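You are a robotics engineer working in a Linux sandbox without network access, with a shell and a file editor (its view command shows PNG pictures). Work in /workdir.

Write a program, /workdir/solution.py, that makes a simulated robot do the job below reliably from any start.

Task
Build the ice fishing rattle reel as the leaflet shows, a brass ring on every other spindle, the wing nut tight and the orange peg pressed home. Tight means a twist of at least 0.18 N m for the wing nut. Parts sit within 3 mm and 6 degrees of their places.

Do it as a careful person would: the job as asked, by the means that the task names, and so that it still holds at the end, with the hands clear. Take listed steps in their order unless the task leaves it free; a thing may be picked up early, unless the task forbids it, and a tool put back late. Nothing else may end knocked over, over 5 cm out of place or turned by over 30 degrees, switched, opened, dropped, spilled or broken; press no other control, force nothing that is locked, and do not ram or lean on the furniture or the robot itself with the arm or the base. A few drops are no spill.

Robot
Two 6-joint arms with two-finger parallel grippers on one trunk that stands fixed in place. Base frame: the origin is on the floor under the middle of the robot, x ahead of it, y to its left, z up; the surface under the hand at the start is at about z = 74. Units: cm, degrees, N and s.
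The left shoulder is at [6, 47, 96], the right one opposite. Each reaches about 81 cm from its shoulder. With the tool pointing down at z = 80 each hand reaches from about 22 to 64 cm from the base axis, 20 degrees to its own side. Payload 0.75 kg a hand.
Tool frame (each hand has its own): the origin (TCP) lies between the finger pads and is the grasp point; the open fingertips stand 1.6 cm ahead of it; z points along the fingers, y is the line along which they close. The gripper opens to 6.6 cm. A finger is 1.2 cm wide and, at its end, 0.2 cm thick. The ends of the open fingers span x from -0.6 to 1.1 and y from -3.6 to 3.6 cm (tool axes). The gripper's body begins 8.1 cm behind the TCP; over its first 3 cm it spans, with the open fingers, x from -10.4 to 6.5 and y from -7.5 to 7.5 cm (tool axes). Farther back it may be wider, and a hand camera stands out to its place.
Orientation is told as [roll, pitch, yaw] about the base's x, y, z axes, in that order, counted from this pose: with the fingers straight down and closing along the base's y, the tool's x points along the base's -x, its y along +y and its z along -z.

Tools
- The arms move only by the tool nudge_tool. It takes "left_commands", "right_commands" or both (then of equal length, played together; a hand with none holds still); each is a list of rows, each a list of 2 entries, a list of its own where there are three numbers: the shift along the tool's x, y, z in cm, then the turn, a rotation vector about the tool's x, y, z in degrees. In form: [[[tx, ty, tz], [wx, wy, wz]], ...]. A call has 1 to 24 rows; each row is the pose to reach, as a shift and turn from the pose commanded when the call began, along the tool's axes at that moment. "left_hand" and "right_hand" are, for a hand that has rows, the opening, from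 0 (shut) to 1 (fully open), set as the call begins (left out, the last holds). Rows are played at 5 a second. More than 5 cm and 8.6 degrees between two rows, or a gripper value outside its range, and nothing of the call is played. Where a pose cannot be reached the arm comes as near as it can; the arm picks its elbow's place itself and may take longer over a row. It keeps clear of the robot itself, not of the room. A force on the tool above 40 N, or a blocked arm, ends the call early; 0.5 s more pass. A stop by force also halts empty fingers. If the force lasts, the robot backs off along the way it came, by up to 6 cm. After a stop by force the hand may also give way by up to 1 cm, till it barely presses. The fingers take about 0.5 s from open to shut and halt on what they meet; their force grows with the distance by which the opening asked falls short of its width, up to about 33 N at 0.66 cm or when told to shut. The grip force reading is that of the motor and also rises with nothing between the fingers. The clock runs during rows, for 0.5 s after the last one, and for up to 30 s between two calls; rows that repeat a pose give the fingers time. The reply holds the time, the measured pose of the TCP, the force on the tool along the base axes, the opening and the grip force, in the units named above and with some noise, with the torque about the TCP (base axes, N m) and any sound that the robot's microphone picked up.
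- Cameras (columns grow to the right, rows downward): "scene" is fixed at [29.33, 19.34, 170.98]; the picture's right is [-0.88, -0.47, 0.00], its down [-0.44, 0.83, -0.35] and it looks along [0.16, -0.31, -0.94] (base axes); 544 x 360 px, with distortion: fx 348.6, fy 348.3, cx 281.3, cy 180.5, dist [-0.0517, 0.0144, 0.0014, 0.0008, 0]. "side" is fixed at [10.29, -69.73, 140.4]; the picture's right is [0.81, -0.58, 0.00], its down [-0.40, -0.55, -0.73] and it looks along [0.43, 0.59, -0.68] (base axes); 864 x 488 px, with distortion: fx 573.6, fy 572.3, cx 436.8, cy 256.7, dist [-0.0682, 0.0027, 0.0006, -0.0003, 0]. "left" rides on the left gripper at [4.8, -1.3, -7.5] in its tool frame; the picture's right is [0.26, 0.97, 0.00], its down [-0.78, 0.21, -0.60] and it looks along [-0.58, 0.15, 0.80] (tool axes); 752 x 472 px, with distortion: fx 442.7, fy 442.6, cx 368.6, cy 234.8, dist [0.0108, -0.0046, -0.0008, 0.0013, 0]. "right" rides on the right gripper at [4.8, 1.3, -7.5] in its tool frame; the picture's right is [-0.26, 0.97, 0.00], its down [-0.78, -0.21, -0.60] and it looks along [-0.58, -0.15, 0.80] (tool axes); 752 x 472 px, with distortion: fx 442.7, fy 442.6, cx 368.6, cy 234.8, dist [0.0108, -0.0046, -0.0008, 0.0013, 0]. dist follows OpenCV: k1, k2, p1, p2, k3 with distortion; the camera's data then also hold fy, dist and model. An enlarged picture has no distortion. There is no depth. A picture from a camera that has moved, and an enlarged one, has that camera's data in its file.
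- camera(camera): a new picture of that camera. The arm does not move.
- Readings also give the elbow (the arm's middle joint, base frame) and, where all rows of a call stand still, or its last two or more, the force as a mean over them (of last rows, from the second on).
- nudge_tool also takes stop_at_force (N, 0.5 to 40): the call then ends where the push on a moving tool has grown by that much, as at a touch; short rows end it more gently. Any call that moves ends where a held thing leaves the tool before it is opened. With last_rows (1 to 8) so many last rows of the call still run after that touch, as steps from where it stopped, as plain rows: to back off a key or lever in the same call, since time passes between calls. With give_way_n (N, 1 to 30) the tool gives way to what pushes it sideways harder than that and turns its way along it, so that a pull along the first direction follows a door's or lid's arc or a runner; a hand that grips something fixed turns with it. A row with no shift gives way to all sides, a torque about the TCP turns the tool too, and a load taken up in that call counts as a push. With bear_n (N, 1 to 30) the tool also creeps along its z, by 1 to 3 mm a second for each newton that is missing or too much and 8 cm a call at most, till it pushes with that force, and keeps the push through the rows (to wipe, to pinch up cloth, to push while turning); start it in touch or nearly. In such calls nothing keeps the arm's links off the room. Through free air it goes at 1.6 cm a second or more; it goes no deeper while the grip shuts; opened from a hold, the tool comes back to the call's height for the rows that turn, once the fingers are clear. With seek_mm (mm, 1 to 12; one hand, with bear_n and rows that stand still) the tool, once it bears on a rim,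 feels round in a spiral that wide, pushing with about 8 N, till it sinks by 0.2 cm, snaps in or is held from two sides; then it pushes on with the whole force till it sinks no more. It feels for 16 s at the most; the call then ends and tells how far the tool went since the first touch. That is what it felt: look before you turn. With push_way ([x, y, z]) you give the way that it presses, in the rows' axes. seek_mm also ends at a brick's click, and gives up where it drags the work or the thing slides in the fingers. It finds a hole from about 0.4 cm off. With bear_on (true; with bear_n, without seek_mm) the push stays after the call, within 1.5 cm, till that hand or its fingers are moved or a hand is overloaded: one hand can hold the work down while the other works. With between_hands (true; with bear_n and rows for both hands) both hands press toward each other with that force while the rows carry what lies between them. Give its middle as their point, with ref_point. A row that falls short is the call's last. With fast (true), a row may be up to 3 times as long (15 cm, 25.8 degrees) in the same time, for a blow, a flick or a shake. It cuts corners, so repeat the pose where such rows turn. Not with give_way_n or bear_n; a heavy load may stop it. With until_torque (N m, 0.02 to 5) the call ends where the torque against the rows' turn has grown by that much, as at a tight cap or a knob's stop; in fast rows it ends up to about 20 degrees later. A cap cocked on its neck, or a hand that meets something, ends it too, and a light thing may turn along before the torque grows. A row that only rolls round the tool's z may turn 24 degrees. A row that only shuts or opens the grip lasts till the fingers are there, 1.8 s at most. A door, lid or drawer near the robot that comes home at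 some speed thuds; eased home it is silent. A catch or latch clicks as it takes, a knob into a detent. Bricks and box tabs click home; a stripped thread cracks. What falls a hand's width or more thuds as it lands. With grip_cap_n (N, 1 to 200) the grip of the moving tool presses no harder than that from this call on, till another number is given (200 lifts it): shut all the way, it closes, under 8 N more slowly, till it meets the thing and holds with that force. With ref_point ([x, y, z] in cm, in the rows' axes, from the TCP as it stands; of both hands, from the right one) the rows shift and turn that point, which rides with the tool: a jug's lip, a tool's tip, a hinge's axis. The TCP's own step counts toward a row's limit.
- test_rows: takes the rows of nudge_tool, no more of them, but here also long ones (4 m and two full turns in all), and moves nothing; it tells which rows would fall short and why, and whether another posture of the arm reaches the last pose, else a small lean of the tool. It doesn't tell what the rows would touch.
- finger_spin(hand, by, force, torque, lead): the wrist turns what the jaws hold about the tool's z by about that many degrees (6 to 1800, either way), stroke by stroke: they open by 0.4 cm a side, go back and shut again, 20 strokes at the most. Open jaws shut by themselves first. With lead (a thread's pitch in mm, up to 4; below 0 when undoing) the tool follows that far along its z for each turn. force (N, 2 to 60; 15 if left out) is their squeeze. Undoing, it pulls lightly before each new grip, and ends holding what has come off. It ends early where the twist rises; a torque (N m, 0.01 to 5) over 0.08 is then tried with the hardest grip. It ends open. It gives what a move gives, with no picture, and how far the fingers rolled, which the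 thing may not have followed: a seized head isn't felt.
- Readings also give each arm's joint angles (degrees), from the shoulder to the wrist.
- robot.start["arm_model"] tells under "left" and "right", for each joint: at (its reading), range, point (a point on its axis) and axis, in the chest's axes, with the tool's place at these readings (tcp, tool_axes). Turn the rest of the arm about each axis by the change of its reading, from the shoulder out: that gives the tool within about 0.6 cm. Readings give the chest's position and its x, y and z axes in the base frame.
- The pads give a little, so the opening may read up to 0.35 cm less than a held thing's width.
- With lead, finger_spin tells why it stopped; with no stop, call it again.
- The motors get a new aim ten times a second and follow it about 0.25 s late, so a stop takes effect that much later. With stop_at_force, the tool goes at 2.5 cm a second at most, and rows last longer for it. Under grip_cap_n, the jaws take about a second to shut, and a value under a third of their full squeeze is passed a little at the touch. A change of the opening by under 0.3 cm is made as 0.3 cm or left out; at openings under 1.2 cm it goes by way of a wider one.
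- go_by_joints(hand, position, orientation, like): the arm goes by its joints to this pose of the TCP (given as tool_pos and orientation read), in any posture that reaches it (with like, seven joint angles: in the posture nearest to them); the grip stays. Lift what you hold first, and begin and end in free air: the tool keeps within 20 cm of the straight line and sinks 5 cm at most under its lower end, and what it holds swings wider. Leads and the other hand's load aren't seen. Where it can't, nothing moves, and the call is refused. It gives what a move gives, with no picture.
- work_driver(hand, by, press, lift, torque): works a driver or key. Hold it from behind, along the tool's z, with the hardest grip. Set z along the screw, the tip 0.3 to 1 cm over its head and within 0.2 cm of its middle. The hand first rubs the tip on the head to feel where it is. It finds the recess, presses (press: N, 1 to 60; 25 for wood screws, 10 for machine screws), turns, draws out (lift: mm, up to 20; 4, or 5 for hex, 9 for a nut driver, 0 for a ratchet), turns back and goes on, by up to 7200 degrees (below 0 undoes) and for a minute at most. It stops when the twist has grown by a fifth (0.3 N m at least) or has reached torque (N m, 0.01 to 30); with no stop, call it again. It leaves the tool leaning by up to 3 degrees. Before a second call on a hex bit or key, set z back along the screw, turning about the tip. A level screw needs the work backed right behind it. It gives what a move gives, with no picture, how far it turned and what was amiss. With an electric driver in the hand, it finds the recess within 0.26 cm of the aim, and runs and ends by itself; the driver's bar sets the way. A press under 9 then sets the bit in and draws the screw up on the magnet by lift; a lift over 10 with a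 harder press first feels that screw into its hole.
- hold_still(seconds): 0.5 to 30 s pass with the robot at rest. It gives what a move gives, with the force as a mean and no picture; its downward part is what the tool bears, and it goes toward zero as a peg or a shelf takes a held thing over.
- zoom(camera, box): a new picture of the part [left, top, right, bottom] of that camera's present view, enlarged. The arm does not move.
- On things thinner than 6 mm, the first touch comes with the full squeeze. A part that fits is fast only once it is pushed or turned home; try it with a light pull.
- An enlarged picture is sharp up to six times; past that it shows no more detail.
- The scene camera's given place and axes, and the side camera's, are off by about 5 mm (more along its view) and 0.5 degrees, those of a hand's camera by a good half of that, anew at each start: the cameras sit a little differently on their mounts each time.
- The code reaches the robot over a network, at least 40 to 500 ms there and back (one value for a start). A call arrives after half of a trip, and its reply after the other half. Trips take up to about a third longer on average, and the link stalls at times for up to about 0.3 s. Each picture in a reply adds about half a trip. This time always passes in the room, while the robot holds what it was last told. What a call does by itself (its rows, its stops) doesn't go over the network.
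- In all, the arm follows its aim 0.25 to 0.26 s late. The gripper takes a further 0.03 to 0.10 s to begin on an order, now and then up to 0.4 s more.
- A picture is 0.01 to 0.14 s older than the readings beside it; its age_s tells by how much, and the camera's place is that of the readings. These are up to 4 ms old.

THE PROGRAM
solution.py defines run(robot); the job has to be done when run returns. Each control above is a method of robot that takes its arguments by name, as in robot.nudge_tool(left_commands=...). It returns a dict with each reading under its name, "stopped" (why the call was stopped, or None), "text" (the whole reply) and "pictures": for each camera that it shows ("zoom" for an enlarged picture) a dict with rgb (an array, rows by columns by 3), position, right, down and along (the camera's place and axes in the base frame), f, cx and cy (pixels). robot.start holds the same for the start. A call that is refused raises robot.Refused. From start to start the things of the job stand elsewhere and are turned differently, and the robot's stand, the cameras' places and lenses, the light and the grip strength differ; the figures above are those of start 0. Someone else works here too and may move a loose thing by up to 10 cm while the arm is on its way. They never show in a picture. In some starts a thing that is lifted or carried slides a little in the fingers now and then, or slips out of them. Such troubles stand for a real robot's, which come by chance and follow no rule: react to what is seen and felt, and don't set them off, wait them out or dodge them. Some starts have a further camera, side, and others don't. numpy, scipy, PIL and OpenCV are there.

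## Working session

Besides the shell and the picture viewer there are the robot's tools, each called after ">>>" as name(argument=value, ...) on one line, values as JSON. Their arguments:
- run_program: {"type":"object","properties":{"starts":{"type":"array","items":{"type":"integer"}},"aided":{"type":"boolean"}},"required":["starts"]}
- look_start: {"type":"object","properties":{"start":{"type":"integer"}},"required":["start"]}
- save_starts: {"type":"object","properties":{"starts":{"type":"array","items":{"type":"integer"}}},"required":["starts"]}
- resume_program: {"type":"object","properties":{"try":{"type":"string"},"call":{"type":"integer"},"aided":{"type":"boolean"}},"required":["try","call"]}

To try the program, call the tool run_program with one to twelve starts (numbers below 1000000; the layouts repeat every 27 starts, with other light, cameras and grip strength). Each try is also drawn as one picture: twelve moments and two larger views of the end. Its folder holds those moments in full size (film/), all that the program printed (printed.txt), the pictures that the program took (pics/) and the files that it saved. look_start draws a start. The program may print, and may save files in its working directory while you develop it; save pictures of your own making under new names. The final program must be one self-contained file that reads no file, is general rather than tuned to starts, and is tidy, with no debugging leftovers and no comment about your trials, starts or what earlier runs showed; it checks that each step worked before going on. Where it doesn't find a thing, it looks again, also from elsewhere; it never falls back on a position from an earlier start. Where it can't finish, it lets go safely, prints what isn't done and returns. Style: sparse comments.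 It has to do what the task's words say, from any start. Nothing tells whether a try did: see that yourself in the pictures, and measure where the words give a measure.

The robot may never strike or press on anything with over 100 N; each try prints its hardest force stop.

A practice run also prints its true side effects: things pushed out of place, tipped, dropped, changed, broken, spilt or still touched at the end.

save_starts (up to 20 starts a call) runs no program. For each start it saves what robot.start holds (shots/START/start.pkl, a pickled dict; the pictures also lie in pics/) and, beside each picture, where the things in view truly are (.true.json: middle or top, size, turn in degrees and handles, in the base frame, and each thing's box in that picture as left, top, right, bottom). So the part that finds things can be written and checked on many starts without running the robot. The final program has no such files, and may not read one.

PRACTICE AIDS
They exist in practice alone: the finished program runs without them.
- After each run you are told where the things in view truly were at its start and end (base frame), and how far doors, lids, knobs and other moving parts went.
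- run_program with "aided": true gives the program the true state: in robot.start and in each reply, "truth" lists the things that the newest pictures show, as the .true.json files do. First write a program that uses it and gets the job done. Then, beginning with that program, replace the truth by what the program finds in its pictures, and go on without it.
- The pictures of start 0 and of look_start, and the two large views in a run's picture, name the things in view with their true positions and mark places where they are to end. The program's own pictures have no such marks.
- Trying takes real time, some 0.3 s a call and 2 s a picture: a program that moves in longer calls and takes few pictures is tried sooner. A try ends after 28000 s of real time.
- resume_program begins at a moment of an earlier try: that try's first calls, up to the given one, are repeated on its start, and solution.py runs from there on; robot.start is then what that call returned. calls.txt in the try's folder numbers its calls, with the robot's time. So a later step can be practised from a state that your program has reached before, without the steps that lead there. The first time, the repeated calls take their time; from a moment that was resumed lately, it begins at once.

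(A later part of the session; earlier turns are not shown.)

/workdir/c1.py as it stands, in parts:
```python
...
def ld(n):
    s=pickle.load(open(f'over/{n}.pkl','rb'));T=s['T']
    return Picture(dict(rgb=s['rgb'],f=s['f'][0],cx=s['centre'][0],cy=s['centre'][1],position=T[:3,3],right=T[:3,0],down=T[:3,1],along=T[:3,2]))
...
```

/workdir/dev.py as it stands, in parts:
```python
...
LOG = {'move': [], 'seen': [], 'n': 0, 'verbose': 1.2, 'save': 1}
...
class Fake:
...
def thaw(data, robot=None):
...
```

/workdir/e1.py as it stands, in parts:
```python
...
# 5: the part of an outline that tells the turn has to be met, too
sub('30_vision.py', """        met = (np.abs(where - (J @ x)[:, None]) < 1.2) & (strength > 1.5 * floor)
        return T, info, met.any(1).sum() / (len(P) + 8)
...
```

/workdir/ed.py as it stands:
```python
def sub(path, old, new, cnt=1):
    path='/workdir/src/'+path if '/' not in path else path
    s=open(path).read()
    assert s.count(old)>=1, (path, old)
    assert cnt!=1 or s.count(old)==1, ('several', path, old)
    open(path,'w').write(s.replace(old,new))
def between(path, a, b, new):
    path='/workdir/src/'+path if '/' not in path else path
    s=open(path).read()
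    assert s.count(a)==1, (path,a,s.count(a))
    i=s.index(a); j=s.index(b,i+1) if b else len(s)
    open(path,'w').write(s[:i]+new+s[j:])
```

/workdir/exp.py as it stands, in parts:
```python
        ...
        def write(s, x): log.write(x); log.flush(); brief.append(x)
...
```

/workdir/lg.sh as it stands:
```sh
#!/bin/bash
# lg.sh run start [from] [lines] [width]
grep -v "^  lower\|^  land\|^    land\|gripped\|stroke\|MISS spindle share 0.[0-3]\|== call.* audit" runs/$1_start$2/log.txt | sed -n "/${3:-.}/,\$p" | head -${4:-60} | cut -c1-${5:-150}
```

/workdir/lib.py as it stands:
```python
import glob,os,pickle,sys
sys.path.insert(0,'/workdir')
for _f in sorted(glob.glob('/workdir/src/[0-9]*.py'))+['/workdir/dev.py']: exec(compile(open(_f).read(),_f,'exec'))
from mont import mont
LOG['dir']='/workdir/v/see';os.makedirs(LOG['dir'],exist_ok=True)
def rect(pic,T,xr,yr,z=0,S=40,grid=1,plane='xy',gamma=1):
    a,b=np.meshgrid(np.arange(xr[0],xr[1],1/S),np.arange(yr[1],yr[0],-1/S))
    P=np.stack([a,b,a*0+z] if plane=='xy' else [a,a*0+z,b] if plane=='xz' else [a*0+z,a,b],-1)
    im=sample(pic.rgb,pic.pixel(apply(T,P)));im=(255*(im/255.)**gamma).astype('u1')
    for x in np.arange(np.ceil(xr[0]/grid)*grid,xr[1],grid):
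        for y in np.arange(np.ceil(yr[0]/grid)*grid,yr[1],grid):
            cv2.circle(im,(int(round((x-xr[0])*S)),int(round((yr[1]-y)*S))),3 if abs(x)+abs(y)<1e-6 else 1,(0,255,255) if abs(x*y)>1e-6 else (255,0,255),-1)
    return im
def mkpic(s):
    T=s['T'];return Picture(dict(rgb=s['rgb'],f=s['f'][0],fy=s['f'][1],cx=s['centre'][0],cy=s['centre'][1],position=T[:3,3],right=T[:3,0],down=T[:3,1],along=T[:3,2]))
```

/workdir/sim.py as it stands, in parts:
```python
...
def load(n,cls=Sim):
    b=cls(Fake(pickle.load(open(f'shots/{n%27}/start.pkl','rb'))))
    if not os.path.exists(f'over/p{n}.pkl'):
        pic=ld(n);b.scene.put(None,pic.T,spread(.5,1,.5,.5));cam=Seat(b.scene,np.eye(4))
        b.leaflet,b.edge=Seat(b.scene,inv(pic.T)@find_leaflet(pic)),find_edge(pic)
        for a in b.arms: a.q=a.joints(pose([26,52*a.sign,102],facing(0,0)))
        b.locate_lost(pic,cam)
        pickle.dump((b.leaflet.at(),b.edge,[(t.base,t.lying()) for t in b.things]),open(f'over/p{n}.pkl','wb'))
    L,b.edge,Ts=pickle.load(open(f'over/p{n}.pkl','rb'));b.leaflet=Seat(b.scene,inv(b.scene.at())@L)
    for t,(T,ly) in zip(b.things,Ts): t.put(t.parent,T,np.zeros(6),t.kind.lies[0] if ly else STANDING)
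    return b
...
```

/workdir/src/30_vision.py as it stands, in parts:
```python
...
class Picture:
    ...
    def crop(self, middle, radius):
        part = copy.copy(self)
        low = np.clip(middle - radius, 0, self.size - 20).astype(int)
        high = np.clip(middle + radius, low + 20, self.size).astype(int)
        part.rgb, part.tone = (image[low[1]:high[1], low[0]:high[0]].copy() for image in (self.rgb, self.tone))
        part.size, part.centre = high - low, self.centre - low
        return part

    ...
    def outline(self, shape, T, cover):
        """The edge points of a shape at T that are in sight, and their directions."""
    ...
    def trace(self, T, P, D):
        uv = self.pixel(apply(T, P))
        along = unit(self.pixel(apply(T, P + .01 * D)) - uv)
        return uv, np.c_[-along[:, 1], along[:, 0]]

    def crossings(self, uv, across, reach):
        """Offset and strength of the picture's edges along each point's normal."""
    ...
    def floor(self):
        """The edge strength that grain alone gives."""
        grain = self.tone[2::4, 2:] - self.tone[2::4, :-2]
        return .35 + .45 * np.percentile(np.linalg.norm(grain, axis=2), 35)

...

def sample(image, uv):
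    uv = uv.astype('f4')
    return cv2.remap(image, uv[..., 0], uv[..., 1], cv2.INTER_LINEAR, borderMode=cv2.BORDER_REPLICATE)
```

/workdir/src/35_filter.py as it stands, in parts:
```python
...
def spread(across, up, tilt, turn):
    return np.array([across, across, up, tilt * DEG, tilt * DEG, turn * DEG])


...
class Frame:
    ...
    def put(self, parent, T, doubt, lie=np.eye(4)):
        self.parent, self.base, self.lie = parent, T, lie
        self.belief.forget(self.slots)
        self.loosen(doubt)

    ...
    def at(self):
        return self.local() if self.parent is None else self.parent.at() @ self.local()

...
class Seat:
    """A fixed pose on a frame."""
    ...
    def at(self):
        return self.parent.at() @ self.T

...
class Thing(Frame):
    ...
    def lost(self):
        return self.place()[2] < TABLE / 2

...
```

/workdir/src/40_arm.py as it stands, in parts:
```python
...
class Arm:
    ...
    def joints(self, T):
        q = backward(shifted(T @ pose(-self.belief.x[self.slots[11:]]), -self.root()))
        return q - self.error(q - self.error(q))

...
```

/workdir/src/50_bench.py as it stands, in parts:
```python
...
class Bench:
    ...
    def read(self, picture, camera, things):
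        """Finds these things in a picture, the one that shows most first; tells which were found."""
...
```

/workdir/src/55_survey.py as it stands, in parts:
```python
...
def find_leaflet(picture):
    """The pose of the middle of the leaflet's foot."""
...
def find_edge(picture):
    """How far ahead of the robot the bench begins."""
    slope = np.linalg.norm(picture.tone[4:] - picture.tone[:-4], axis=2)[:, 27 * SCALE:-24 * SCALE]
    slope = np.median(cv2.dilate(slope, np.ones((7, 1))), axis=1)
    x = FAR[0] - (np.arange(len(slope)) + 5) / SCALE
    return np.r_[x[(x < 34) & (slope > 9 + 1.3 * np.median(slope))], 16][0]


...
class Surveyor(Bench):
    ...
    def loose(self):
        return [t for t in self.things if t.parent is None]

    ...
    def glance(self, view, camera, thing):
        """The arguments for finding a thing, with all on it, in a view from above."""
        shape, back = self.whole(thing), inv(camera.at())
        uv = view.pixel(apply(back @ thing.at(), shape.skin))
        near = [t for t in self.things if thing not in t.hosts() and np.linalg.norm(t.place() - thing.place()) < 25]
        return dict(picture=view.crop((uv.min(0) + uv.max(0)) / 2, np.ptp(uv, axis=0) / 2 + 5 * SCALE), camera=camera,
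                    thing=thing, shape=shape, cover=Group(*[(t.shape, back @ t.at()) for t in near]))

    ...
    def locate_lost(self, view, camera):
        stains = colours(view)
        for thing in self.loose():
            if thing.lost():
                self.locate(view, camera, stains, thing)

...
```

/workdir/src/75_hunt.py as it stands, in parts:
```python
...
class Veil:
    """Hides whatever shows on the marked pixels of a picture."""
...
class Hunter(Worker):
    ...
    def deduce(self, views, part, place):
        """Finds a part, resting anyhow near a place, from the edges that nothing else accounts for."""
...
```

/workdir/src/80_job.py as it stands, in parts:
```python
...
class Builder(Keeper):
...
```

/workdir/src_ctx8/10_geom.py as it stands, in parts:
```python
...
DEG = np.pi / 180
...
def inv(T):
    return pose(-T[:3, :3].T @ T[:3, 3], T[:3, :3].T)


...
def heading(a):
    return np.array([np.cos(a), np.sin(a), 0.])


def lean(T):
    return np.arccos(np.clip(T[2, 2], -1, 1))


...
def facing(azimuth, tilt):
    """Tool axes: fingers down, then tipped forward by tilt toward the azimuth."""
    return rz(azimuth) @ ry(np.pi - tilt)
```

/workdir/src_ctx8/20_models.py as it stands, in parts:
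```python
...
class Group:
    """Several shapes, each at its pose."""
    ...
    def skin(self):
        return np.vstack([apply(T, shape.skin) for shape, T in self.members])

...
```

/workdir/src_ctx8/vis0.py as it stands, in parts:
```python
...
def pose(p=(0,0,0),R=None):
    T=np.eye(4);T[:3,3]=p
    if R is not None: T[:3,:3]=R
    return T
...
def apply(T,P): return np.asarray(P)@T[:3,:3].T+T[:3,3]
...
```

```bash
cd /workdir; grep -h "FOUND\|nothing\|DROP\|looking again\|Stopped\|SHIFT" runs/049_start40[01]/log.txt | cut -c1-170 | head -70; ls runs/*/views*.pkl | wc -l
```

```text
SHIFT peg (30,-13) l tilt 120 w 1.6+1.4 hc 2.1 drop 0 cost 3.9 to [49.82 38.  ] lying
DROP disc at [-0.03  0.08] [40.95 -5.88 89.09]
the disc was dropped at [-0.03  0.08]; looking again
DROP wing nut at [0.22 0.04] [40.79 -6.23 89.17]
the wing nut was dropped at [0.22 0.04]; looking again
SHIFT wing nut (26,11) l tilt -113 w 3.9+1.4 hc 2.0 drop 0 cost 2.6 to [35.82 18.  ] lying
the wing nut is not where it was; looking again
  [67] nothing wing nut 0.47 [35.74 -0.42 79.15] 122 0.40 [25.02 15.9  75.08] 81
  [71] FOUND lying lean 45 wing nut 0.70 [38.53 -1.52 76.68] 55
the fallen wing nut cannot be reached; looking again
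SHIFT wing nut (26,11) l tilt -113 w 3.9+1.4 hc 2.0 drop 0 cost 3.8 to [35.82 18.  ] lying
the wing nut is not where it was; looking again
  [79] nothing wing nut 0.40 [19.07 11.95 74.35] 82 0.39 [24.94 16.02 74.91] 80
  [83] FOUND lying lean 39 wing nut 0.70 [37.08 -2.42 76.7 ] 58 0.57 [38.99 -1.27 76.46] 64
the fallen wing nut cannot be reached; looking again
the wing nut is not where it was; looking again
  [90] nothing wing nut 0.53 [33.85  7.8  74.41] 68 0.40 [21.16 13.89 75.9 ] 88
  [94] FOUND lying lean 35 wing nut 0.63 [36.86 -2.96 76.19] 67 0.62 [38.47 -1.35 76.86] 64
the fallen wing nut cannot be reached; looking again
the fallen wing nut cannot be reached; looking again
the wing nut is not where it was; looking again
  [100] nothing wing nut 0.51 [32.9   8.41 74.8 ] 48 0.43 [17.36 15.23 74.52] 81
  [104] FOUND lying lean 41 wing nut 0.68 [38.46 -1.41 76.85] 58 0.57 [36.9  -1.86 77.65] 67
the fallen wing nut cannot be reached; looking again
the wing nut is not where it was; looking again
the wing nut is not where it was; looking again
  [113] nothing wing nut 0.57 [32.09  7.47 74.03] 59 0.45 [21.18 13.75 74.47] 88
  [117] FOUND lying lean 42 wing nut 0.69 [37.49 -2.02 77.05] 57 0.64 [39.27 -1.3  76.58] 59
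Stopped: too many attempts have failed. Not done: wing nut (1 to fit), peg (1 to fit), tightening the wing nut, pressing the peg home.
SHIFT spacer (38,8) r tilt 28 w 2.2+1.4 hc 0.1 drop 0 cost 0.6 to [ 48.64 -38.  ] standing
the fingers did not close on the ring; looking again
DROP disc at [0.15 0.05] [40.2   6.35 89.24]
the disc was dropped at [0.15 0.05]; looking again
  [58] nothing disc 0.43 [46.19  2.12 69.74] 99 0.43 [46.04  0.72 71.19] 99
DROP washer at [-4.17 -4.56] [36.09  1.83 89.21]
the washer was dropped at [-4.17 -4.56]; looking again
  [64] FOUND lean 2 washer 0.87 [35.23  0.47 74.27] 2
the fingers did not close on the washer; looking again
DROP collar at [-0.38  5.57] [40.15 12.11 89.12]
the collar was dropped at [-0.38  5.57]; looking again
the collar is not where it was; looking again
  [78] nothing collar 0.47 [20.49 -6.46 74.33] 85 0.46 [20.47 -4.78 74.43] 84
  [82] FOUND lean 63 collar 0.74 [38.74  0.4  77.58] 63 0.62 [36.7   0.3  75.44] 47
the fallen collar cannot be reached; looking again
the collar is not where it was; looking again
  [90] nothing collar 0.48 [20.68 -8.36 74.93] 85 0.47 [20.47 -6.09 74.32] 95
  [94] FOUND lean 45 collar 0.69 [37.79  1.4  76.79] 45 0.61 [37.27  2.96 78.82] 7
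the fallen collar cannot be reached; looking again
the collar is not where it was; looking again
  [102] nothing collar 0.48 [20.48 -6.42 74.33] 84 0.46 [20.75 -8.33 74.4 ] 85
  [106] FOUND lean 46 collar 0.65 [38.72  1.19 76.35] 46 0.60 [36.53  0.96 77.72] 45
the fallen collar cannot be reached; looking again
the collar is not where it was; looking again
  [114] nothing collar 0.45 [20.49 -5.82 74.3 ] 84 0.44 [20.75 -8.02 74.39] 84
  [118] FOUND lean 61 collar 0.68 [38.36 -0.28 78.8 ] 61 0.66 [38.2   1.3  76.69] 45
the fallen collar cannot be reached; looking again
  [124] FOUND lean 64 collar 0.75 [43.5  -3.45 75.64] 64 0.56 [43.22 -4.1  77.03] 100
the fallen collar cannot be reached; looking again
the collar is not where it was; looking again
  [132] nothing collar 0.44 [20.53 -3.28 74.19] 84 0.44 [20.5  -7.59 74.4 ] 85
  [136] FOUND lean 40 collar 0.66 [38.39  1.71 76.06] 40 0.61 [37.19  1.17 77.21] 46
the fallen collar cannot be reached; looking again
  [141] FOUND lean 41 collar 0.75 [47.24 -9.22 77.34] 41 0.63 [49.34 -8.88 76.17] 44
SHIFT collar (47,-9) r tilt 10 w 2.2+1.4 hc 0.0 drop 0 cost 0.7 to [ 46.64 -32.  ] standing
the collar is not where it was; looking again
Stopped: too many attempts have failed. Not done: collar (1 to fit), wing nut (1 to fit), peg (1 to fit), tightening the wing nut, pressing the peg home.
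35
```

```bash
cd /workdir; python mont.py v/a.jpg 1 0.8 runs/049_start400/hunt071.jpg runs/049_start401/hunt082.jpg runs/049_start401/hunt141.jpg; cat mont.py
```

```text
import sys
from PIL import Image
def mont(files,out,cols=2,scale=1.0):
    ims=[Image.open(f).convert('RGB') if isinstance(f,str) else Image.fromarray(f) for f in files]
    ims=[i.resize((int(i.width*scale),int(i.height*scale)),Image.LANCZOS) for i in ims]
    w=max(i.width for i in ims);h=max(i.height for i in ims)
    rows=(len(ims)+cols-1)//cols
    M=Image.new('RGB',(w*cols,h*rows))
    for k,i in enumerate(ims): M.paste(i,((k%cols)*w,(k//cols)*h))
    M.save(out)
if __name__=='__main__':
    mont(sys.argv[4:],sys.argv[1],int(sys.argv[2]),float(sys.argv[3]))
```

View /workdir/v/a.jpg

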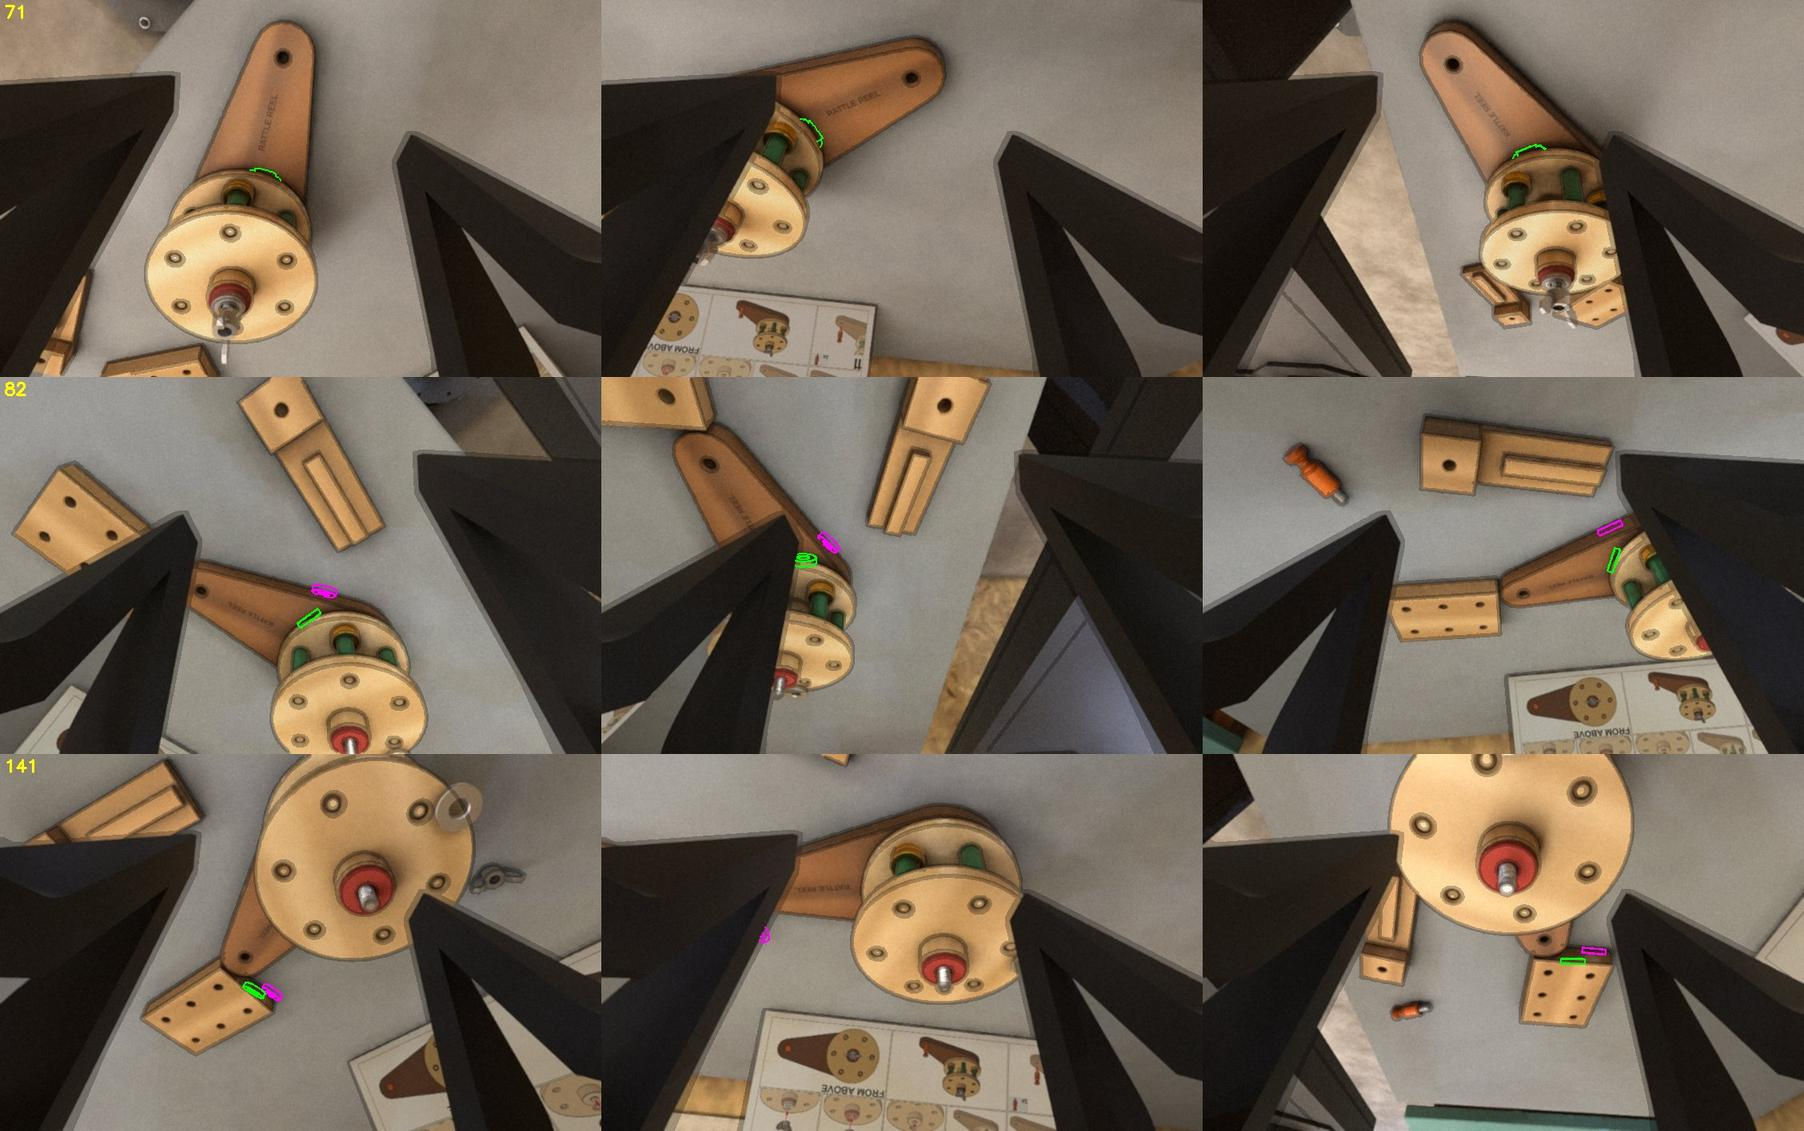

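```bash
cd /workdir; cp -r src src_ctx9; cat > h1.py <<'E'
from lib import *
import time
LOG['verbose']=0;LOG['save']=0
def support(pic,shape,T,cover):
    P,D=pic.outline(shape,T,cover)
    if len(P)<5: return np.zeros((2,6))
    uv,across=pic.trace(T,P,D)
    where,strength=pic.crossings(uv,across,4)
    met=((np.abs(where)<1.2)&(strength>1.5*pic.floor())).any(1)
    w=(across@np.array([heading(a)[:2] for a in np.arange(6)*np.pi/6]).T)**6
    return np.array([w.T@met,w.sum(0)])
for f in sys.argv[1:]:
    b,views,part,place=thaw(open(f,'rb').read())
    LOG['leads']=[];t=time.time()
    b.deduce(views,part,place)
    L=sorted(LOG['leads'],key=lambda l:-l[0]);mid=lambda T:apply(T,part.shape.skin.mean(0))
    out=[]
    for s,T in L:
        if all(np.linalg.norm(mid(T)-mid(o[1]))>1 for o in out) and len(out)<2 and s>.45: out.append((s,T))
    print(f[5:],part.name,'%.0fs'%(time.time()-t))
    for s,T in out:
        S=[support(p,part.shape,inv(c)@T,Group(cov,Veil(p,m))) for p,c,cov,m in views]
        per=[(x[0]/(x[1]+2)).min() for x in S]; n=[int(x[1].mean()*3.2) for x in S]
        print('    %.2f'%s,mid(T).round(1),round(lean(T)/DEG),np.round(per,2),n)
E
ls runs/*/views*.pkl | xargs -P2 -n 18 python h1.py > v/h1.txt; grep -v "^$" v/h1.txt | cut -c1-110
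```

```text
049_start401/views114.pkl collar 14s
049_start401/views118.pkl collar 14s
    0.68 [38.4 -0.3 78.8] 61 [0.34 0.   0.35] [101, 46, 77]
    0.66 [38.2  1.3 76.7] 45 [0.18 0.   0.42] [48, 82, 52]
049_start401/views124.pkl collar 4s
    0.75 [43.5 -3.4 75.6] 64 [0.   0.29 0.39] [78, 90, 81]
    0.56 [43.2 -4.1 77. ] 100 [0.4  0.35 0.11] [177, 157, 196]
049_start401/views132.pkl collar 14s
049_start401/views136.pkl collar 14s
    0.66 [38.4  1.7 76.1] 40 [0.35 0.21 0.17] [43, 43, 45]
    0.65 [38.   1.1 76.8] 45 [0.02 0.   0.27] [53, 106, 55]
049_start401/views141.pkl collar 7s
    0.75 [47.2 -9.2 77.3] 41 [0.11 0.   0.  ] [133, 0, 114]
    0.63 [49.3 -8.9 76.2] 44 [0.11 0.   0.  ] [97, 16, 105]
049_start402/views042.pkl spindle 17s
049_start402/views052.pkl spindle 16s
    0.63 [26.5 14.3 76.7] 88 [0.   0.81 0.  ] [36, 129, 0]
    0.52 [26.1 13.7 80.2] 33 [0.16 0.17 0.  ] [68, 206, 12]
049_start402/views104.pkl spindle 17s
049_start402/views108.pkl spindle 17s
    0.46 [35.8 16.1 75.2] 38 [0.21 0.21 0.34] [161, 206, 136]
049_start402/views112.pkl spindle 16s
049_start402/views116.pkl spindle 13s
049_start402/views120.pkl spindle 16s
049_start403/views015.pkl spacer 14s
    0.49 [21.2  4.3 75.9] 78 [0.19 0.64 0.  ] [181, 168, 0]
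    0.46 [20.6 -9.  74.5] 82 [0.01 0.13 0.  ] [166, 183, 0]
049_start403/views019.pkl spacer 3s
    0.78 [41.1 -4.8 76.6] 1 [0.72 0.73 0.77] [122, 187, 199]
049_start403/views029.pkl disc 118s
    0.77 [43.5  5.7 75.7] 170 [0.67 0.74 0.69] [683, 679, 694]
049_start405/views019.pkl disc 26s
    0.75 [29.6  8.2 79.1] 122 [0.7  0.65 0.61] [501, 525, 518]
049_start400/views067.pkl wing nut 23s
    0.47 [35.7 -0.4 79.2] 122 [0.21 0.13 0.09] [110, 79, 58]
049_start400/views071.pkl wing nut 6s
    0.70 [38.5 -1.5 76.7] 55 [0.11 0.   0.05] [26, 36, 76]
049_start400/views079.pkl wing nut 23s
049_start400/views083.pkl wing nut 29s
    0.70 [37.1 -2.4 76.7] 58 [0.04 0.12 0.02] [25, 79, 40]
    0.57 [39.  -1.3 76.5] 64 [0.06 0.03 0.14] [31, 64, 71]
049_start400/views090.pkl wing nut 25s
    0.53 [33.8  7.8 74.4] 68 [0.17 0.03 0.2 ] [30, 21, 65]
049_start400/views094.pkl wing nut 30s
    0.63 [36.9 -3.  76.2] 67 [0.   0.16 0.  ] [30, 47, 37]
    0.62 [38.5 -1.3 76.9] 64 [0.33 0.18 0.22] [29, 79, 81]
049_start400/views100.pkl wing nut 26s
    0.51 [32.9  8.4 74.8] 48 [0.16 0.33 0.14] [67, 58, 75]
    0.47 [33.4  7.8 74.1] 58 [0.27 0.19 0.29] [33, 25, 94]
049_start400/views104.pkl wing nut 29s
    0.68 [38.5 -1.4 76.8] 58 [0.21 0.16 0.27] [26, 34, 80]
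    0.61 [37.5 -1.8 77.2] 58 [0.21 0.06 0.27] [28, 84, 82]
049_start400/views113.pkl wing nut 24s
    0.57 [32.1  7.5 74. ] 59 [0.   0.09 0.23] [0, 81, 88]
    0.55 [31.9  8.1 75.1] 59 [0.06 0.35 0.32] [56, 59, 114]
049_start400/views117.pkl wing nut 27s
    0.69 [37.5 -2.  77.1] 57 [0.16 0.02 0.  ] [23, 81, 76]
    0.64 [39.3 -1.3 76.6] 59 [0.19 0.01 0.28] [24, 33, 74]
049_start401/views058.pkl disc 189s
049_start401/views064.pkl washer 3s
    0.87 [35.2  0.5 74.3] 2 [0.85 0.79 0.  ] [201, 207, 0]
049_start401/views078.pkl collar 13s
    0.47 [20.5 -6.5 74.3] 85 [0.41 0.1  0.  ] [180, 177, 0]
    0.46 [20.5 -4.8 74.4] 84 [0.03 0.05 0.  ] [175, 176, 0]
049_start401/views082.pkl collar 4s
    0.74 [38.7  0.4 77.6] 63 [0.   0.02 0.  ] [128, 64, 127]
    0.62 [36.7  0.3 75.4] 47 [0.03 0.08 0.  ] [94, 106, 55]
049_start401/views090.pkl collar 14s
    0.48 [20.7 -8.4 74.9] 85 [0.   0.03 0.  ] [176, 89, 0]
    0.47 [20.5 -6.1 74.3] 95 [0.11 0.12 0.  ] [180, 177, 0]
049_start401/views094.pkl collar 13s
    0.69 [37.8  1.4 76.8] 45 [0.16 0.14 0.21] [51, 100, 54]
    0.61 [37.3  3.  78.8] 7 [0.19 0.01 0.44] [71, 43, 44]
049_start401/views102.pkl collar 14s
    0.48 [20.5 -6.4 74.3] 84 [0.   0.02 0.  ] [169, 178, 0]
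    0.46 [20.7 -8.3 74.4] 85 [0.   0.02 0.  ] [177, 79, 0]
049_start401/views106.pkl collar 13s
    0.65 [38.7  1.2 76.3] 46 [0.19 0.22 0.12] [55, 67, 70]
    0.60 [36.5  1.  77.7] 45 [0.19 0.16 0.23] [91, 48, 122]
```

```bash
cd /workdir; cat c1.py | head -30; cat > e7.py <<'E'
from ed import *
sub('30_vision.py','''def sample(image, uv):''','''    def support(self, shape, T, cover):
        """The share of the outline that lies on edges, in the direction in which it is least, and the outline's length."""
        P, D = self.outline(shape, T, cover)
        if len(P) < 12:
            return 0., 0
        uv, across = self.trace(T, P, D)
        where, strength = self.crossings(uv, across, 4)
        met = ((np.abs(where) < 1.2) & (strength > 1.5 * self.floor())).any(1)
        weights = (np.array([heading(k * np.pi / 6)[:2] for k in range(6)]) @ across.T) ** 6
        return (weights @ met / (weights.sum(1) + 2)).min(), len(P)


def sample(image, uv):''')
s=open('src/30_vision.py').read().replace("+ .2)\n\n\n    def support","+ .2)\n\n    def support");open('src/30_vision.py','w').write(s)
E
PYTHONPATH=/workdir python e7.py; cat > h2.py <<'E'
from c1 import *
import sim
LOG['save']=0;LOG['verbose']=0
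def report(b,pic,cam,names=('collar','wing nut','ring','washer','spacer','peg','sleeve')):
    out=[]
    for t in b.loose():
        if not t.lost():
            g=b.glance(pic,cam,t); out.append((t.name[:4],g['picture'].support(g['shape'],inv(cam.at())@t.at(),g['cover'])[0],t.place()))
    return out
for n in sys.argv[1:]:
    n=int(n)
    b=Builder(Fake(pickle.load(open(f'shots/{n%27}/start.pkl','rb'))))
    pic=ld(n);b.scene.put(None,pic.T,spread(.5,1,.5,.5));cam=Seat(b.scene,np.eye(4))
    b.leaflet,b.edge=Seat(b.scene,inv(pic.T)@find_leaflet(pic)),find_edge(pic)
    for a in b.arms: a.q=a.joints(pose([26,52*a.sign,102],facing(0,0)))
    b.locate_lost(pic,cam)
    print(n,*[f'{k} {s:.2f}' for k,s,p in report(b,pic,cam)],flush=True)
E
echo 27 28 29 30 31 32 33 34 35 36 37 38 282 283 284 285 286 287 288 289 290 291 292 293 294 295 | xargs -P2 -n 13 python h2.py
```

```text
from lib import *
def ld(n):
    s=pickle.load(open(f'over/{n}.pkl','rb'));T=s['T']
    return Picture(dict(rgb=s['rgb'],f=s['f'][0],cx=s['centre'][0],cy=s['centre'][1],position=T[:3,3],right=T[:3,0],down=T[:3,1],along=T[:3,2]))
NS=sorted(int(f[5:-4]) for f in glob.glob('over/[0-9]*.pkl'))
if __name__=='__main__':
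  stats={};crops=[]
  for n in NS:
    pic=ld(n);L=np.log(cv2.GaussianBlur(pic.rgb,(0,0),.8).astype('f4')+6)
    tab=np.median(L[200:650,300:1100].reshape(-1,3),0);c=L-tab
    small=cv2.resize(pic.rgb,None,fx=.125,fy=.125,interpolation=cv2.INTER_AREA)
    bg=np.log(cv2.resize(cv2.medianBlur(small,31),tuple(pic.size)).astype('f4')+6)
    F=np.dstack([c[...,0]-c[...,1],c[...,0]-c[...,2],(L-bg).mean(2)])
    print(n,np.exp(tab)-6,pic.T[:3,3],round(pic.floor(),2))
    for t in truth(n%27):
        nm=t['name'].split()[1];cc=np.array(t['centre']);a=t['yaw']*DEG
        if nm=='arm': cc=cc-5.85*heading(a);nm='reel arm'
        T=inv(pic.T)@upright(cc[0],cc[1],t['foot_top_z'][0],a);sh=KINDS[nm].shape
        S=np.diag(spread(.8,.02,.1,2)**2);r=pic.search(sh,[T],Group(),20)
        if not r: continue
        T2,info,share=pic.fit(sh,r[0][1],T,S,Group())
        r_={'spacer':.8,'sleeve':.9,'ring':1,'disc':3,'reel arm':3,'washer':.9,'collar':.8,'spindle':.3}[nm];z={'reel arm':2,'disc':1,'spindle':3}.get(nm) or sh.high
        uv=pic.pixel(apply(T2,[r_*heading(a)+z*UP for a in np.arange(12)*np.pi/6]))
        stats.setdefault(nm,[]).append(np.r_[np.median(sample(F,uv[None])[0],0),share,np.linalg.norm(offset(T,T2)[:2])])
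  for k,v in stats.items(): print(k,len(v),'mean',np.mean(v,0),'min',np.min(v,0),'max',np.max(v,0))
27 reel 0.82 disc 0.74 disc 0.73 rack 0.74 tray 0.80 peg 0.79 spac 0.72 slee 0.82 ring 0.87 ring 0.87 ring 0.85 wing 0.79
283 reel 0.85 disc 0.77 disc 0.72 rack 0.76 tray 0.67 peg 0.73 spac 0.75 slee 0.81 ring 0.89 ring 0.85 ring 0.79 wing 0.79
28 reel 0.78 disc 0.74 disc 0.73 rack 0.66 tray 0.82 peg 0.73 spac 0.76 slee 0.81 ring 0.87 ring 0.82 ring 0.77 wing 0.68
284 reel 0.76 disc 0.69 disc 0.66 rack 0.74 tray 0.81 peg 0.71 spac 0.72 slee 0.77 ring 0.89 ring 0.88 ring 0.78 wing 0.67
29 reel 0.86 disc 0.69 disc 0.66 rack 0.68 tray 0.80 peg 0.66 spac 0.57 slee 0.82 ring 0.87 ring 0.81 ring 0.80 wing 0.60
285 reel 0.81 disc 0.73 disc 0.68 rack 0.71 tray 0.66 peg 0.69 spac 0.77 slee 0.80 ring 0.85 ring 0.79 ring 0.73 wing 0.83
30 reel 0.71 disc 0.74 disc 0.72 rack 0.82 tray 0.72 peg 0.76 spac 0.80 slee 0.82 ring 0.97 ring 0.97 ring 0.95 wing 0.79
286 reel 0.82 disc 0.76 disc 0.69 rack 0.77 tray 0.74 peg 0.78 spac 0.78 slee 0.74 ring 0.90 ring 0.82 ring 0.79 wing 0.79
31 reel 0.56 disc 0.67 disc 0.69 rack 0.71 tray 0.79 peg 0.73 spac 0.63 slee 0.84 ring 0.88 ring 0.88 ring 0.82 wing 0.86
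287 reel 0.85 disc 0.74 disc 0.69 rack 0.74 tray 0.73 peg 0.70 spac 0.70 slee 0.85 ring 0.88 ring 0.82 ring 0.79 wing 0.82
32 reel 0.76 disc 0.68 disc 0.69 rack 0.74 tray 0.66 peg 0.74 spac 0.58 slee 0.77 ring 0.89 ring 0.72 ring 0.70 wing 0.64
288 reel 0.86 disc 0.72 disc 0.74 rack 0.73 tray 0.76 peg 0.69 spac 0.81 slee 0.82 ring 0.88 ring 0.82 ring 0.79 wing 0.78
33 reel 0.84 disc 0.72 disc 0.65 rack 0.76 tray 0.86 peg 0.75 spac 0.70 slee 0.87 ring 0.88 ring 0.86 ring 0.86 wing 0.78
289 reel 0.70 disc 0.80 disc 0.67 rack 0.73 tray 0.67 peg 0.82 spac 0.83 slee 0.85 ring 0.87 ring 0.83 ring 0.82 wing 0.76
34 reel 0.84 disc 0.75 disc 0.72 rack 0.71 tray 0.85 peg 0.72 spac 0.69 slee 0.85 ring 0.80 ring 0.77 ring 0.79 wing 0.77
290 reel 0.57 disc 0.71 disc 0.72 rack 0.71 tray 0.65 peg 0.74 spac 0.80 slee 0.68 ring 0.88 ring 0.84 ring 0.97 wing 0.76
35 reel 0.76 disc 0.76 disc 0.74 rack 0.73 tray 0.74 peg 0.75 spac 0.72 slee 0.87 ring 0.87 ring 0.83 ring 0.81 wing 0.84
291 reel 0.81 disc 0.74 disc 0.72 rack 0.81 tray 0.65 peg 0.78 spac 0.73 slee 0.84 ring 0.93 ring 0.86 ring 0.88 wing 0.73
36 reel 0.70 disc 0.68 disc 0.62 rack 0.72 tray 0.83 peg 0.82 spac 0.66 slee 0.83 ring 0.91 ring 0.88 ring 0.90 wing 0.74
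292 reel 0.82 disc 0.72 disc 0.69 rack 0.77 tray 0.75 peg 0.77 spac 0.71 slee 0.82 ring 0.83 ring 0.85 ring 0.83 wing 0.75
37 reel 0.82 disc 0.76 disc 0.68 rack 0.81 tray 0.77 peg 0.78 spac 0.71 slee 0.86 ring 0.94 ring 0.94 ring 0.84 wing 0.71
293 reel 0.78 disc 0.71 disc 0.62 rack 0.75 tray 0.72 peg 0.74 spac 0.67 slee 0.74 ring 0.89 ring 0.89 ring 0.92 wing 0.68
38 reel 0.83 disc 0.72 rack 0.80 tray 0.69 peg 0.67 spac 0.73 slee 0.82 ring 0.81 ring 0.77 ring 0.82 wing 0.83
294 reel 0.75 disc 0.75 disc 0.73 rack 0.76 tray 0.72 peg 0.69 spac 0.70 slee 0.81 ring 0.83 ring 0.77 ring 0.82 wing 0.79
282 reel 0.82 disc 0.79 disc 0.70 rack 0.76 tray 0.65 peg 0.73 spac 0.64 slee 0.81 ring 0.91 ring 0.81 ring 0.78 wing 0.70
295 reel 0.81 disc 0.70 disc 0.69 rack 0.68 tray 0.71 peg 0.68 spac 0.73 slee 0.83 ring 0.81 ring 0.80 ring 0.77 wing 0.72
```

```bash
cd /workdir; grep -h "doubt far" runs/04[4-9]*/log.txt | awk '{print $3}' | sort -n | awk '{a[NR]=$1} END{print NR,a[int(NR*.5)],a[int(NR*.9)],a[int(NR*.97)],a[NR-2],a[NR-1],a[NR]}'; grep -n "DROP\|looking again\|FOUND\|nothing\|Stopped" runs/049_start40[2345]/log.txt | cut -c1-175 | awk -F: '{c[$1]++; if (c[$1]<12) print}' | sed 's/runs.049_start//;s/.log.txt//'
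```

```text
28 0.123 0.237 0.484 0.264 0.484 0.548
402:57:DROP spindle at [0.18 0.02] [26.85 10.86 80.37]
402:58:the spindle was dropped at [0.18 0.02]; looking again
402:164:the spindle is not down on its seat; looking again
402:197:the spindle is not down on its seat; looking again
402:555:  [42] nothing spindle 0.41 [18.44  0.04 77.16] 8 0.37 [26.41 13.31 77.06] 44
402:586:the spindle is not where it was; looking again
402:952:  [52] FOUND lying lean 2 spindle 0.63 [26.54 14.31 76.69] 88 0.52 [26.11 13.74 80.17] 33
402:979:the spindle is not down on its seat; looking again
402:1023:the spindle is not down on its seat; looking again
402:1059:the spindle is not down on its seat; looking again
402:1087:the spindle is not down on its seat; looking again
403:15:DROP spacer at [1.33 2.59] [40.81 -4.57 89.25]
403:17:the spacer was dropped at [1.33 2.59]; looking again
403:20:  [15] nothing spacer 0.49 [21.17  4.31 75.86] 78 0.46 [20.59 -8.95 74.47] 82
403:24:  [19] FOUND lean 1 spacer 0.78 [41.09 -4.77 76.64] 1
403:48:DROP disc at [0.45 1.61] [39.1  -5.14 89.03]
403:49:the disc was dropped at [0.45 1.61]; looking again
403:54:  [29] FOUND lean 170 disc 0.77 [43.51  5.65 75.67] 170 0.33 [39.47  5.17 75.87] 172
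403:56:the fallen disc cannot be reached; looking again
403:60:the fallen disc cannot be reached; looking again
403:64:the fallen disc cannot be reached; looking again
403:68:the fallen disc cannot be reached; looking again
404:14:the reel arm is not where it was put; looking again
404:30:the reel arm is not to be seen; looking again
404:46:the reel is not where it was; looking again
404:55:the reel arm is not to be seen; looking again
404:69:the reel is not where it was; looking again
404:79:the reel arm is not to be seen; looking again
404:94:the reel is not where it was; looking again
404:104:the reel arm is not to be seen; looking again
404:119:the reel is not where it was; looking again
404:129:the reel arm is not to be seen; looking again
404:144:the reel is not where it was; looking again
405:30:DROP disc at [-2.64  3.74] [29.27  9.41 89.25]
405:31:the disc was dropped at [-2.64  3.74]; looking again
405:49:  [19] FOUND lean 122 disc 0.75 [29.62  8.2  79.06] 122 0.24 [33.65  9.12 83.1 ] 102
405:51:the fallen disc cannot be reached; looking again
405:55:the fallen disc cannot be reached; looking again
405:59:the fallen disc cannot be reached; looking again
405:63:the fallen disc cannot be reached; looking again
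405:67:the fallen disc cannot be reached; looking again
405:71:the fallen disc cannot be reached; looking again
405:75:the fallen disc cannot be reached; looking again
405:79:the fallen disc cannot be reached; looking again
```

```bash
cd /workdir; ./lg.sh 049 404 . 50 170; python - <<'E'
from PIL import Image
a=Image.open('/workdir/runs/049_start404/over1.jpg');b=Image.open('/workdir/runs/049_start404/over2.jpg')
M=Image.new('RGB',(900,1000));M.paste(a.crop((230,250,1130,750)),(0,0));M.paste(b.crop((230,250,1130,750)),(0,500));M.save('/workdir/v/a.jpg')
E
```

```text
== call 4 t 8 pic 2 survey
STOCK lost: []
== call 13 t 8 pic 2 calibrate
== call 22 t 50 pic 6 settle_reel
SITE [ 35.45 -15.  ] -76 from [53.99 17.26] -91 cost 6.2 tried 12
  reel in hand: lift 6.2 lean 4.1 [ 35.2  -14.12  79.34] -60
  reel in hand: lift 6.2 lean 4.7 [ 35.12 -13.98  79.97] -79
  [10] MISS reel arm share 0.35 odd 0.7
  [10] MISS reel arm share 0.37 odd 1.3
  [11] MISS reel arm share 0.19 odd 2.1
  [11] MISS reel arm share 0.21 odd 0.8
the reel arm is not where it was put; looking again
== call 40 t 104 pic 11 survey
  [-] MISS reel arm share 0.52 odd 1.3
  [-] MISS rack share 0.13 odd 1.2
  [-] MISS tray share 0.01 odd 0.0
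  [-] MISS spacer share 0.00 odd 0.0
  [-] seen reel arm share 0.53 odd 0.1 [-0.01  0.   -0.02] [-0.01  0.01  0.97]
STOCK lost: ['tray', 'washer', 'collar']
  [12] MISS reel arm share 0.36 odd 4.1
  [12] MISS reel arm share 0.23 odd 3.5
  [13] MISS reel arm share 0.20 odd 0.6
  [13] MISS reel arm share 0.10 odd 5.9
  [14] MISS tray share 0.03 odd 5.2
  [14] MISS tray share 0.00 odd 0.0
  [15] MISS tray share 0.10 odd 16.2
  [15] MISS tray share 0.01 odd 1.4
the reel arm is not to be seen; looking again
== call 85 t 204 pic 15 survey
  [-] seen reel arm share 0.53 odd 0.0 [-0.02 -0.    0.01] [ 0.01 -0.    1.02]
STOCK lost: ['tray', 'washer', 'collar']
== call 147 t 318 pic 15 settle_reel
SITE [ 35.7  -15.14] -82 from [ 35.7  -15.14] -82 cost 2.8 tried 1
== call 147 t 318 pic 15 mount spacer
MOUNT spacer (47,-24) r tilt 20 w 2.2+1.4 hc 0.0 drop 3 cost 1.9
  [17] MISS reel arm share 0.20 odd 5.8
  [17] MISS reel arm share 0.13 odd 12.0
  doubt spacer 0.238 [np.False_]
  [18] MISS reel arm share 0.31 odd 2.8
  [18] MISS reel arm share 0.26 odd 2.4
the reel is not where it was; looking again
== call 157 t 346 pic 18 survey
SHIFT spacer (36,-15) r tilt 20 w 2.1+1.4 hc 0.0 drop 0 cost 0.4 to [ 47.45 -38.  ] standing
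  [-] MISS reel arm share 0.45 odd 0.0
STOCK lost: ['reel arm', 'tray', 'washer', 'collar']
  [20] MISS reel arm share 0.35 odd 3.4
  [20] MISS reel arm share 0.28 odd 1.4
  [21] MISS reel arm share 0.19 odd 0.8
  [21] MISS reel arm share 0.20 odd 1.8
the reel arm is not to be seen; looking again
```

View /workdir/v/a.jpg

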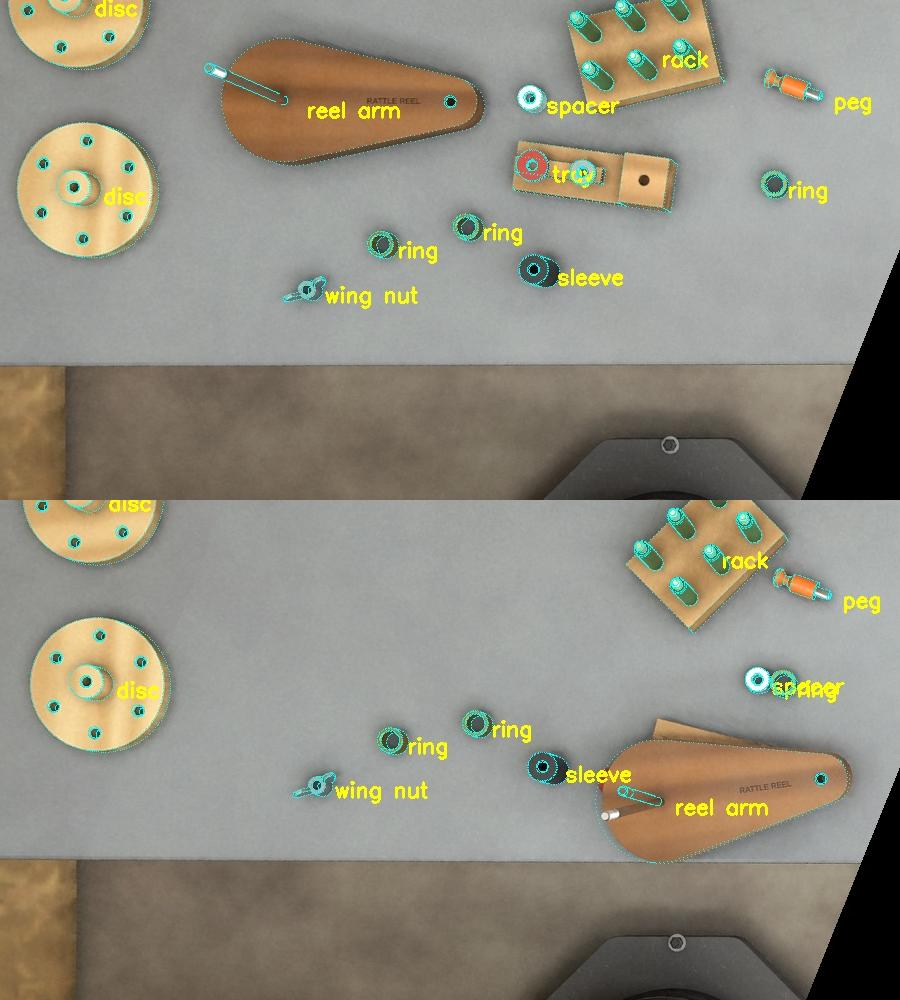

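```bash
cd /workdir; grep -h -B2 "reel in hand" runs/04[3-9]*/log.txt | grep -v "^--\|^SITE\|^==\|^SHIFT" | cut -c1-110 | head -60
```

```text
  land [-0.04  0.1  -0.03]
  gripped reel arm 0.71 [0.13 0.05 0.03]
  reel in hand: lift 3.0 lean 3.7 [32.07  6.54 76.78]
  land [-0.07  0.05  0.02]
  gripped reel arm 0.72 [-0.02  0.09 -0.02]
  reel in hand: lift 4.1 lean 1.0 [41.45  8.31 77.52]
  [10] MISS reel arm share 0.47 odd 2.7
  [10] MISS reel arm share 0.35 odd 0.6
  reel in hand: lift 3.0 lean 0.6 [32.41  7.23 76.61]
  land [-0.08  0.07 -0.1 ]
  gripped reel arm 0.72 [0.11 0.08 0.1 ]
  reel in hand: lift 3.0 lean 6.9 [34.8   6.9  76.51]
  land [ 0.04  0.04 -0.04]
  gripped reel arm 0.73 [ 0.05 -0.05  0.04]
  reel in hand: lift 3.0 lean 2.7 [35.84  4.55 76.47]
  land [0.04 0.03 0.02]
  gripped reel arm 0.73 [ 0.03 -0.04 -0.02]
  reel in hand: lift 3.0 lean 4.6 [27.41  0.7  76.17]
  land [-0.04 -0.06 -0.1 ]
  gripped reel arm 0.72 [ 0.03 -0.05  0.1 ]
  reel in hand: lift 3.0 lean 2.2 [28.1  -2.65 77.01]
  land [-0.07  0.08 -0.08]
  gripped reel arm 0.73 [0.06 0.06 0.08]
  reel in hand: lift 3.0 lean 1.7 [39.38  8.34 76.76]
  land [ 0.08 -0.03 -0.06]
  gripped reel arm 0.71 [0.03 0.1  0.06]
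  reel in hand: lift 3.0 lean 0.2 [27.43  1.82 76.56]
  land [0.19 0.03 0.04]
  gripped reel arm 0.71 [-0.    0.2  -0.04]
  reel in hand: lift 4.6 lean 2.6 [39.11 -5.52 77.81]
  land [ 0.04  0.11 -0.11]
  gripped reel arm 0.7 [0.09 0.1  0.11]
  reel in hand: lift 3.0 lean 0.9 [41.19 -6.7  76.35]
  land [-0.03 -0.1  -0.19]
  gripped reel arm 0.71 [ 0.12 -0.07  0.19]
  reel in hand: lift 3.0 lean 4.1 [27.01 -8.51 76.6 ]
  land [-0.11 -0.11  0.05]
  gripped reel arm 0.72 [ 0.09  0.16 -0.05]
  reel in hand: lift 3.0 lean 1.5 [28.76  1.31 76.28]
  land [ 0.02 -0.12 -0.09]
  gripped reel arm 0.7 [ 0.13 -0.05  0.09]
  reel in hand: lift 3.0 lean 1.2 [40.77 -6.47 76.4 ] 123
  reel in hand: lift 3.0 lean 1.2 [40.77 -6.47 76.4 ] 123
  [10] MISS reel arm share 0.52 odd 10.0
  [10] MISS reel arm share 0.55 odd 17.1
  reel in hand: lift 5.8 lean 1.2 [39.3   6.28 79.12] -92
  reel in hand: lift 5.8 lean 1.2 [39.3   6.28 79.12] -92
  gripped reel arm 0.72 [-0.07  0.04  0.08]
  [10] MISS reel arm share 0.66 (0.70 2/9) odd 4.9
  reel in hand: lift 4.6 lean 3.4 [27.4   5.81 79.16] 108
  reel in hand: lift 4.6 lean 2.3 [27.51  5.75 78.04] 75
  land [-0.05 -0.04 -0.09]
  gripped reel arm 0.7 [ 0.05 -0.06  0.09]
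  reel in hand: lift 3.0 lean 0.4 [39.26 -7.25 76.37] 114
  reel in hand: lift 3.0 lean 0.6 [39.26 -7.32 76.72] 93
  land [-0.03  0.02 -0.03]
  gripped reel arm 0.7 [-0.01  0.04  0.03]
  reel in hand: lift 6.2 lean 4.1 [ 35.2  -14.12  79.34] -60
  reel in hand: lift 6.2 lean 4.7 [ 35.12 -13.98  79.97] -79
  land [ 0.08 -0.1  -0.05]
```

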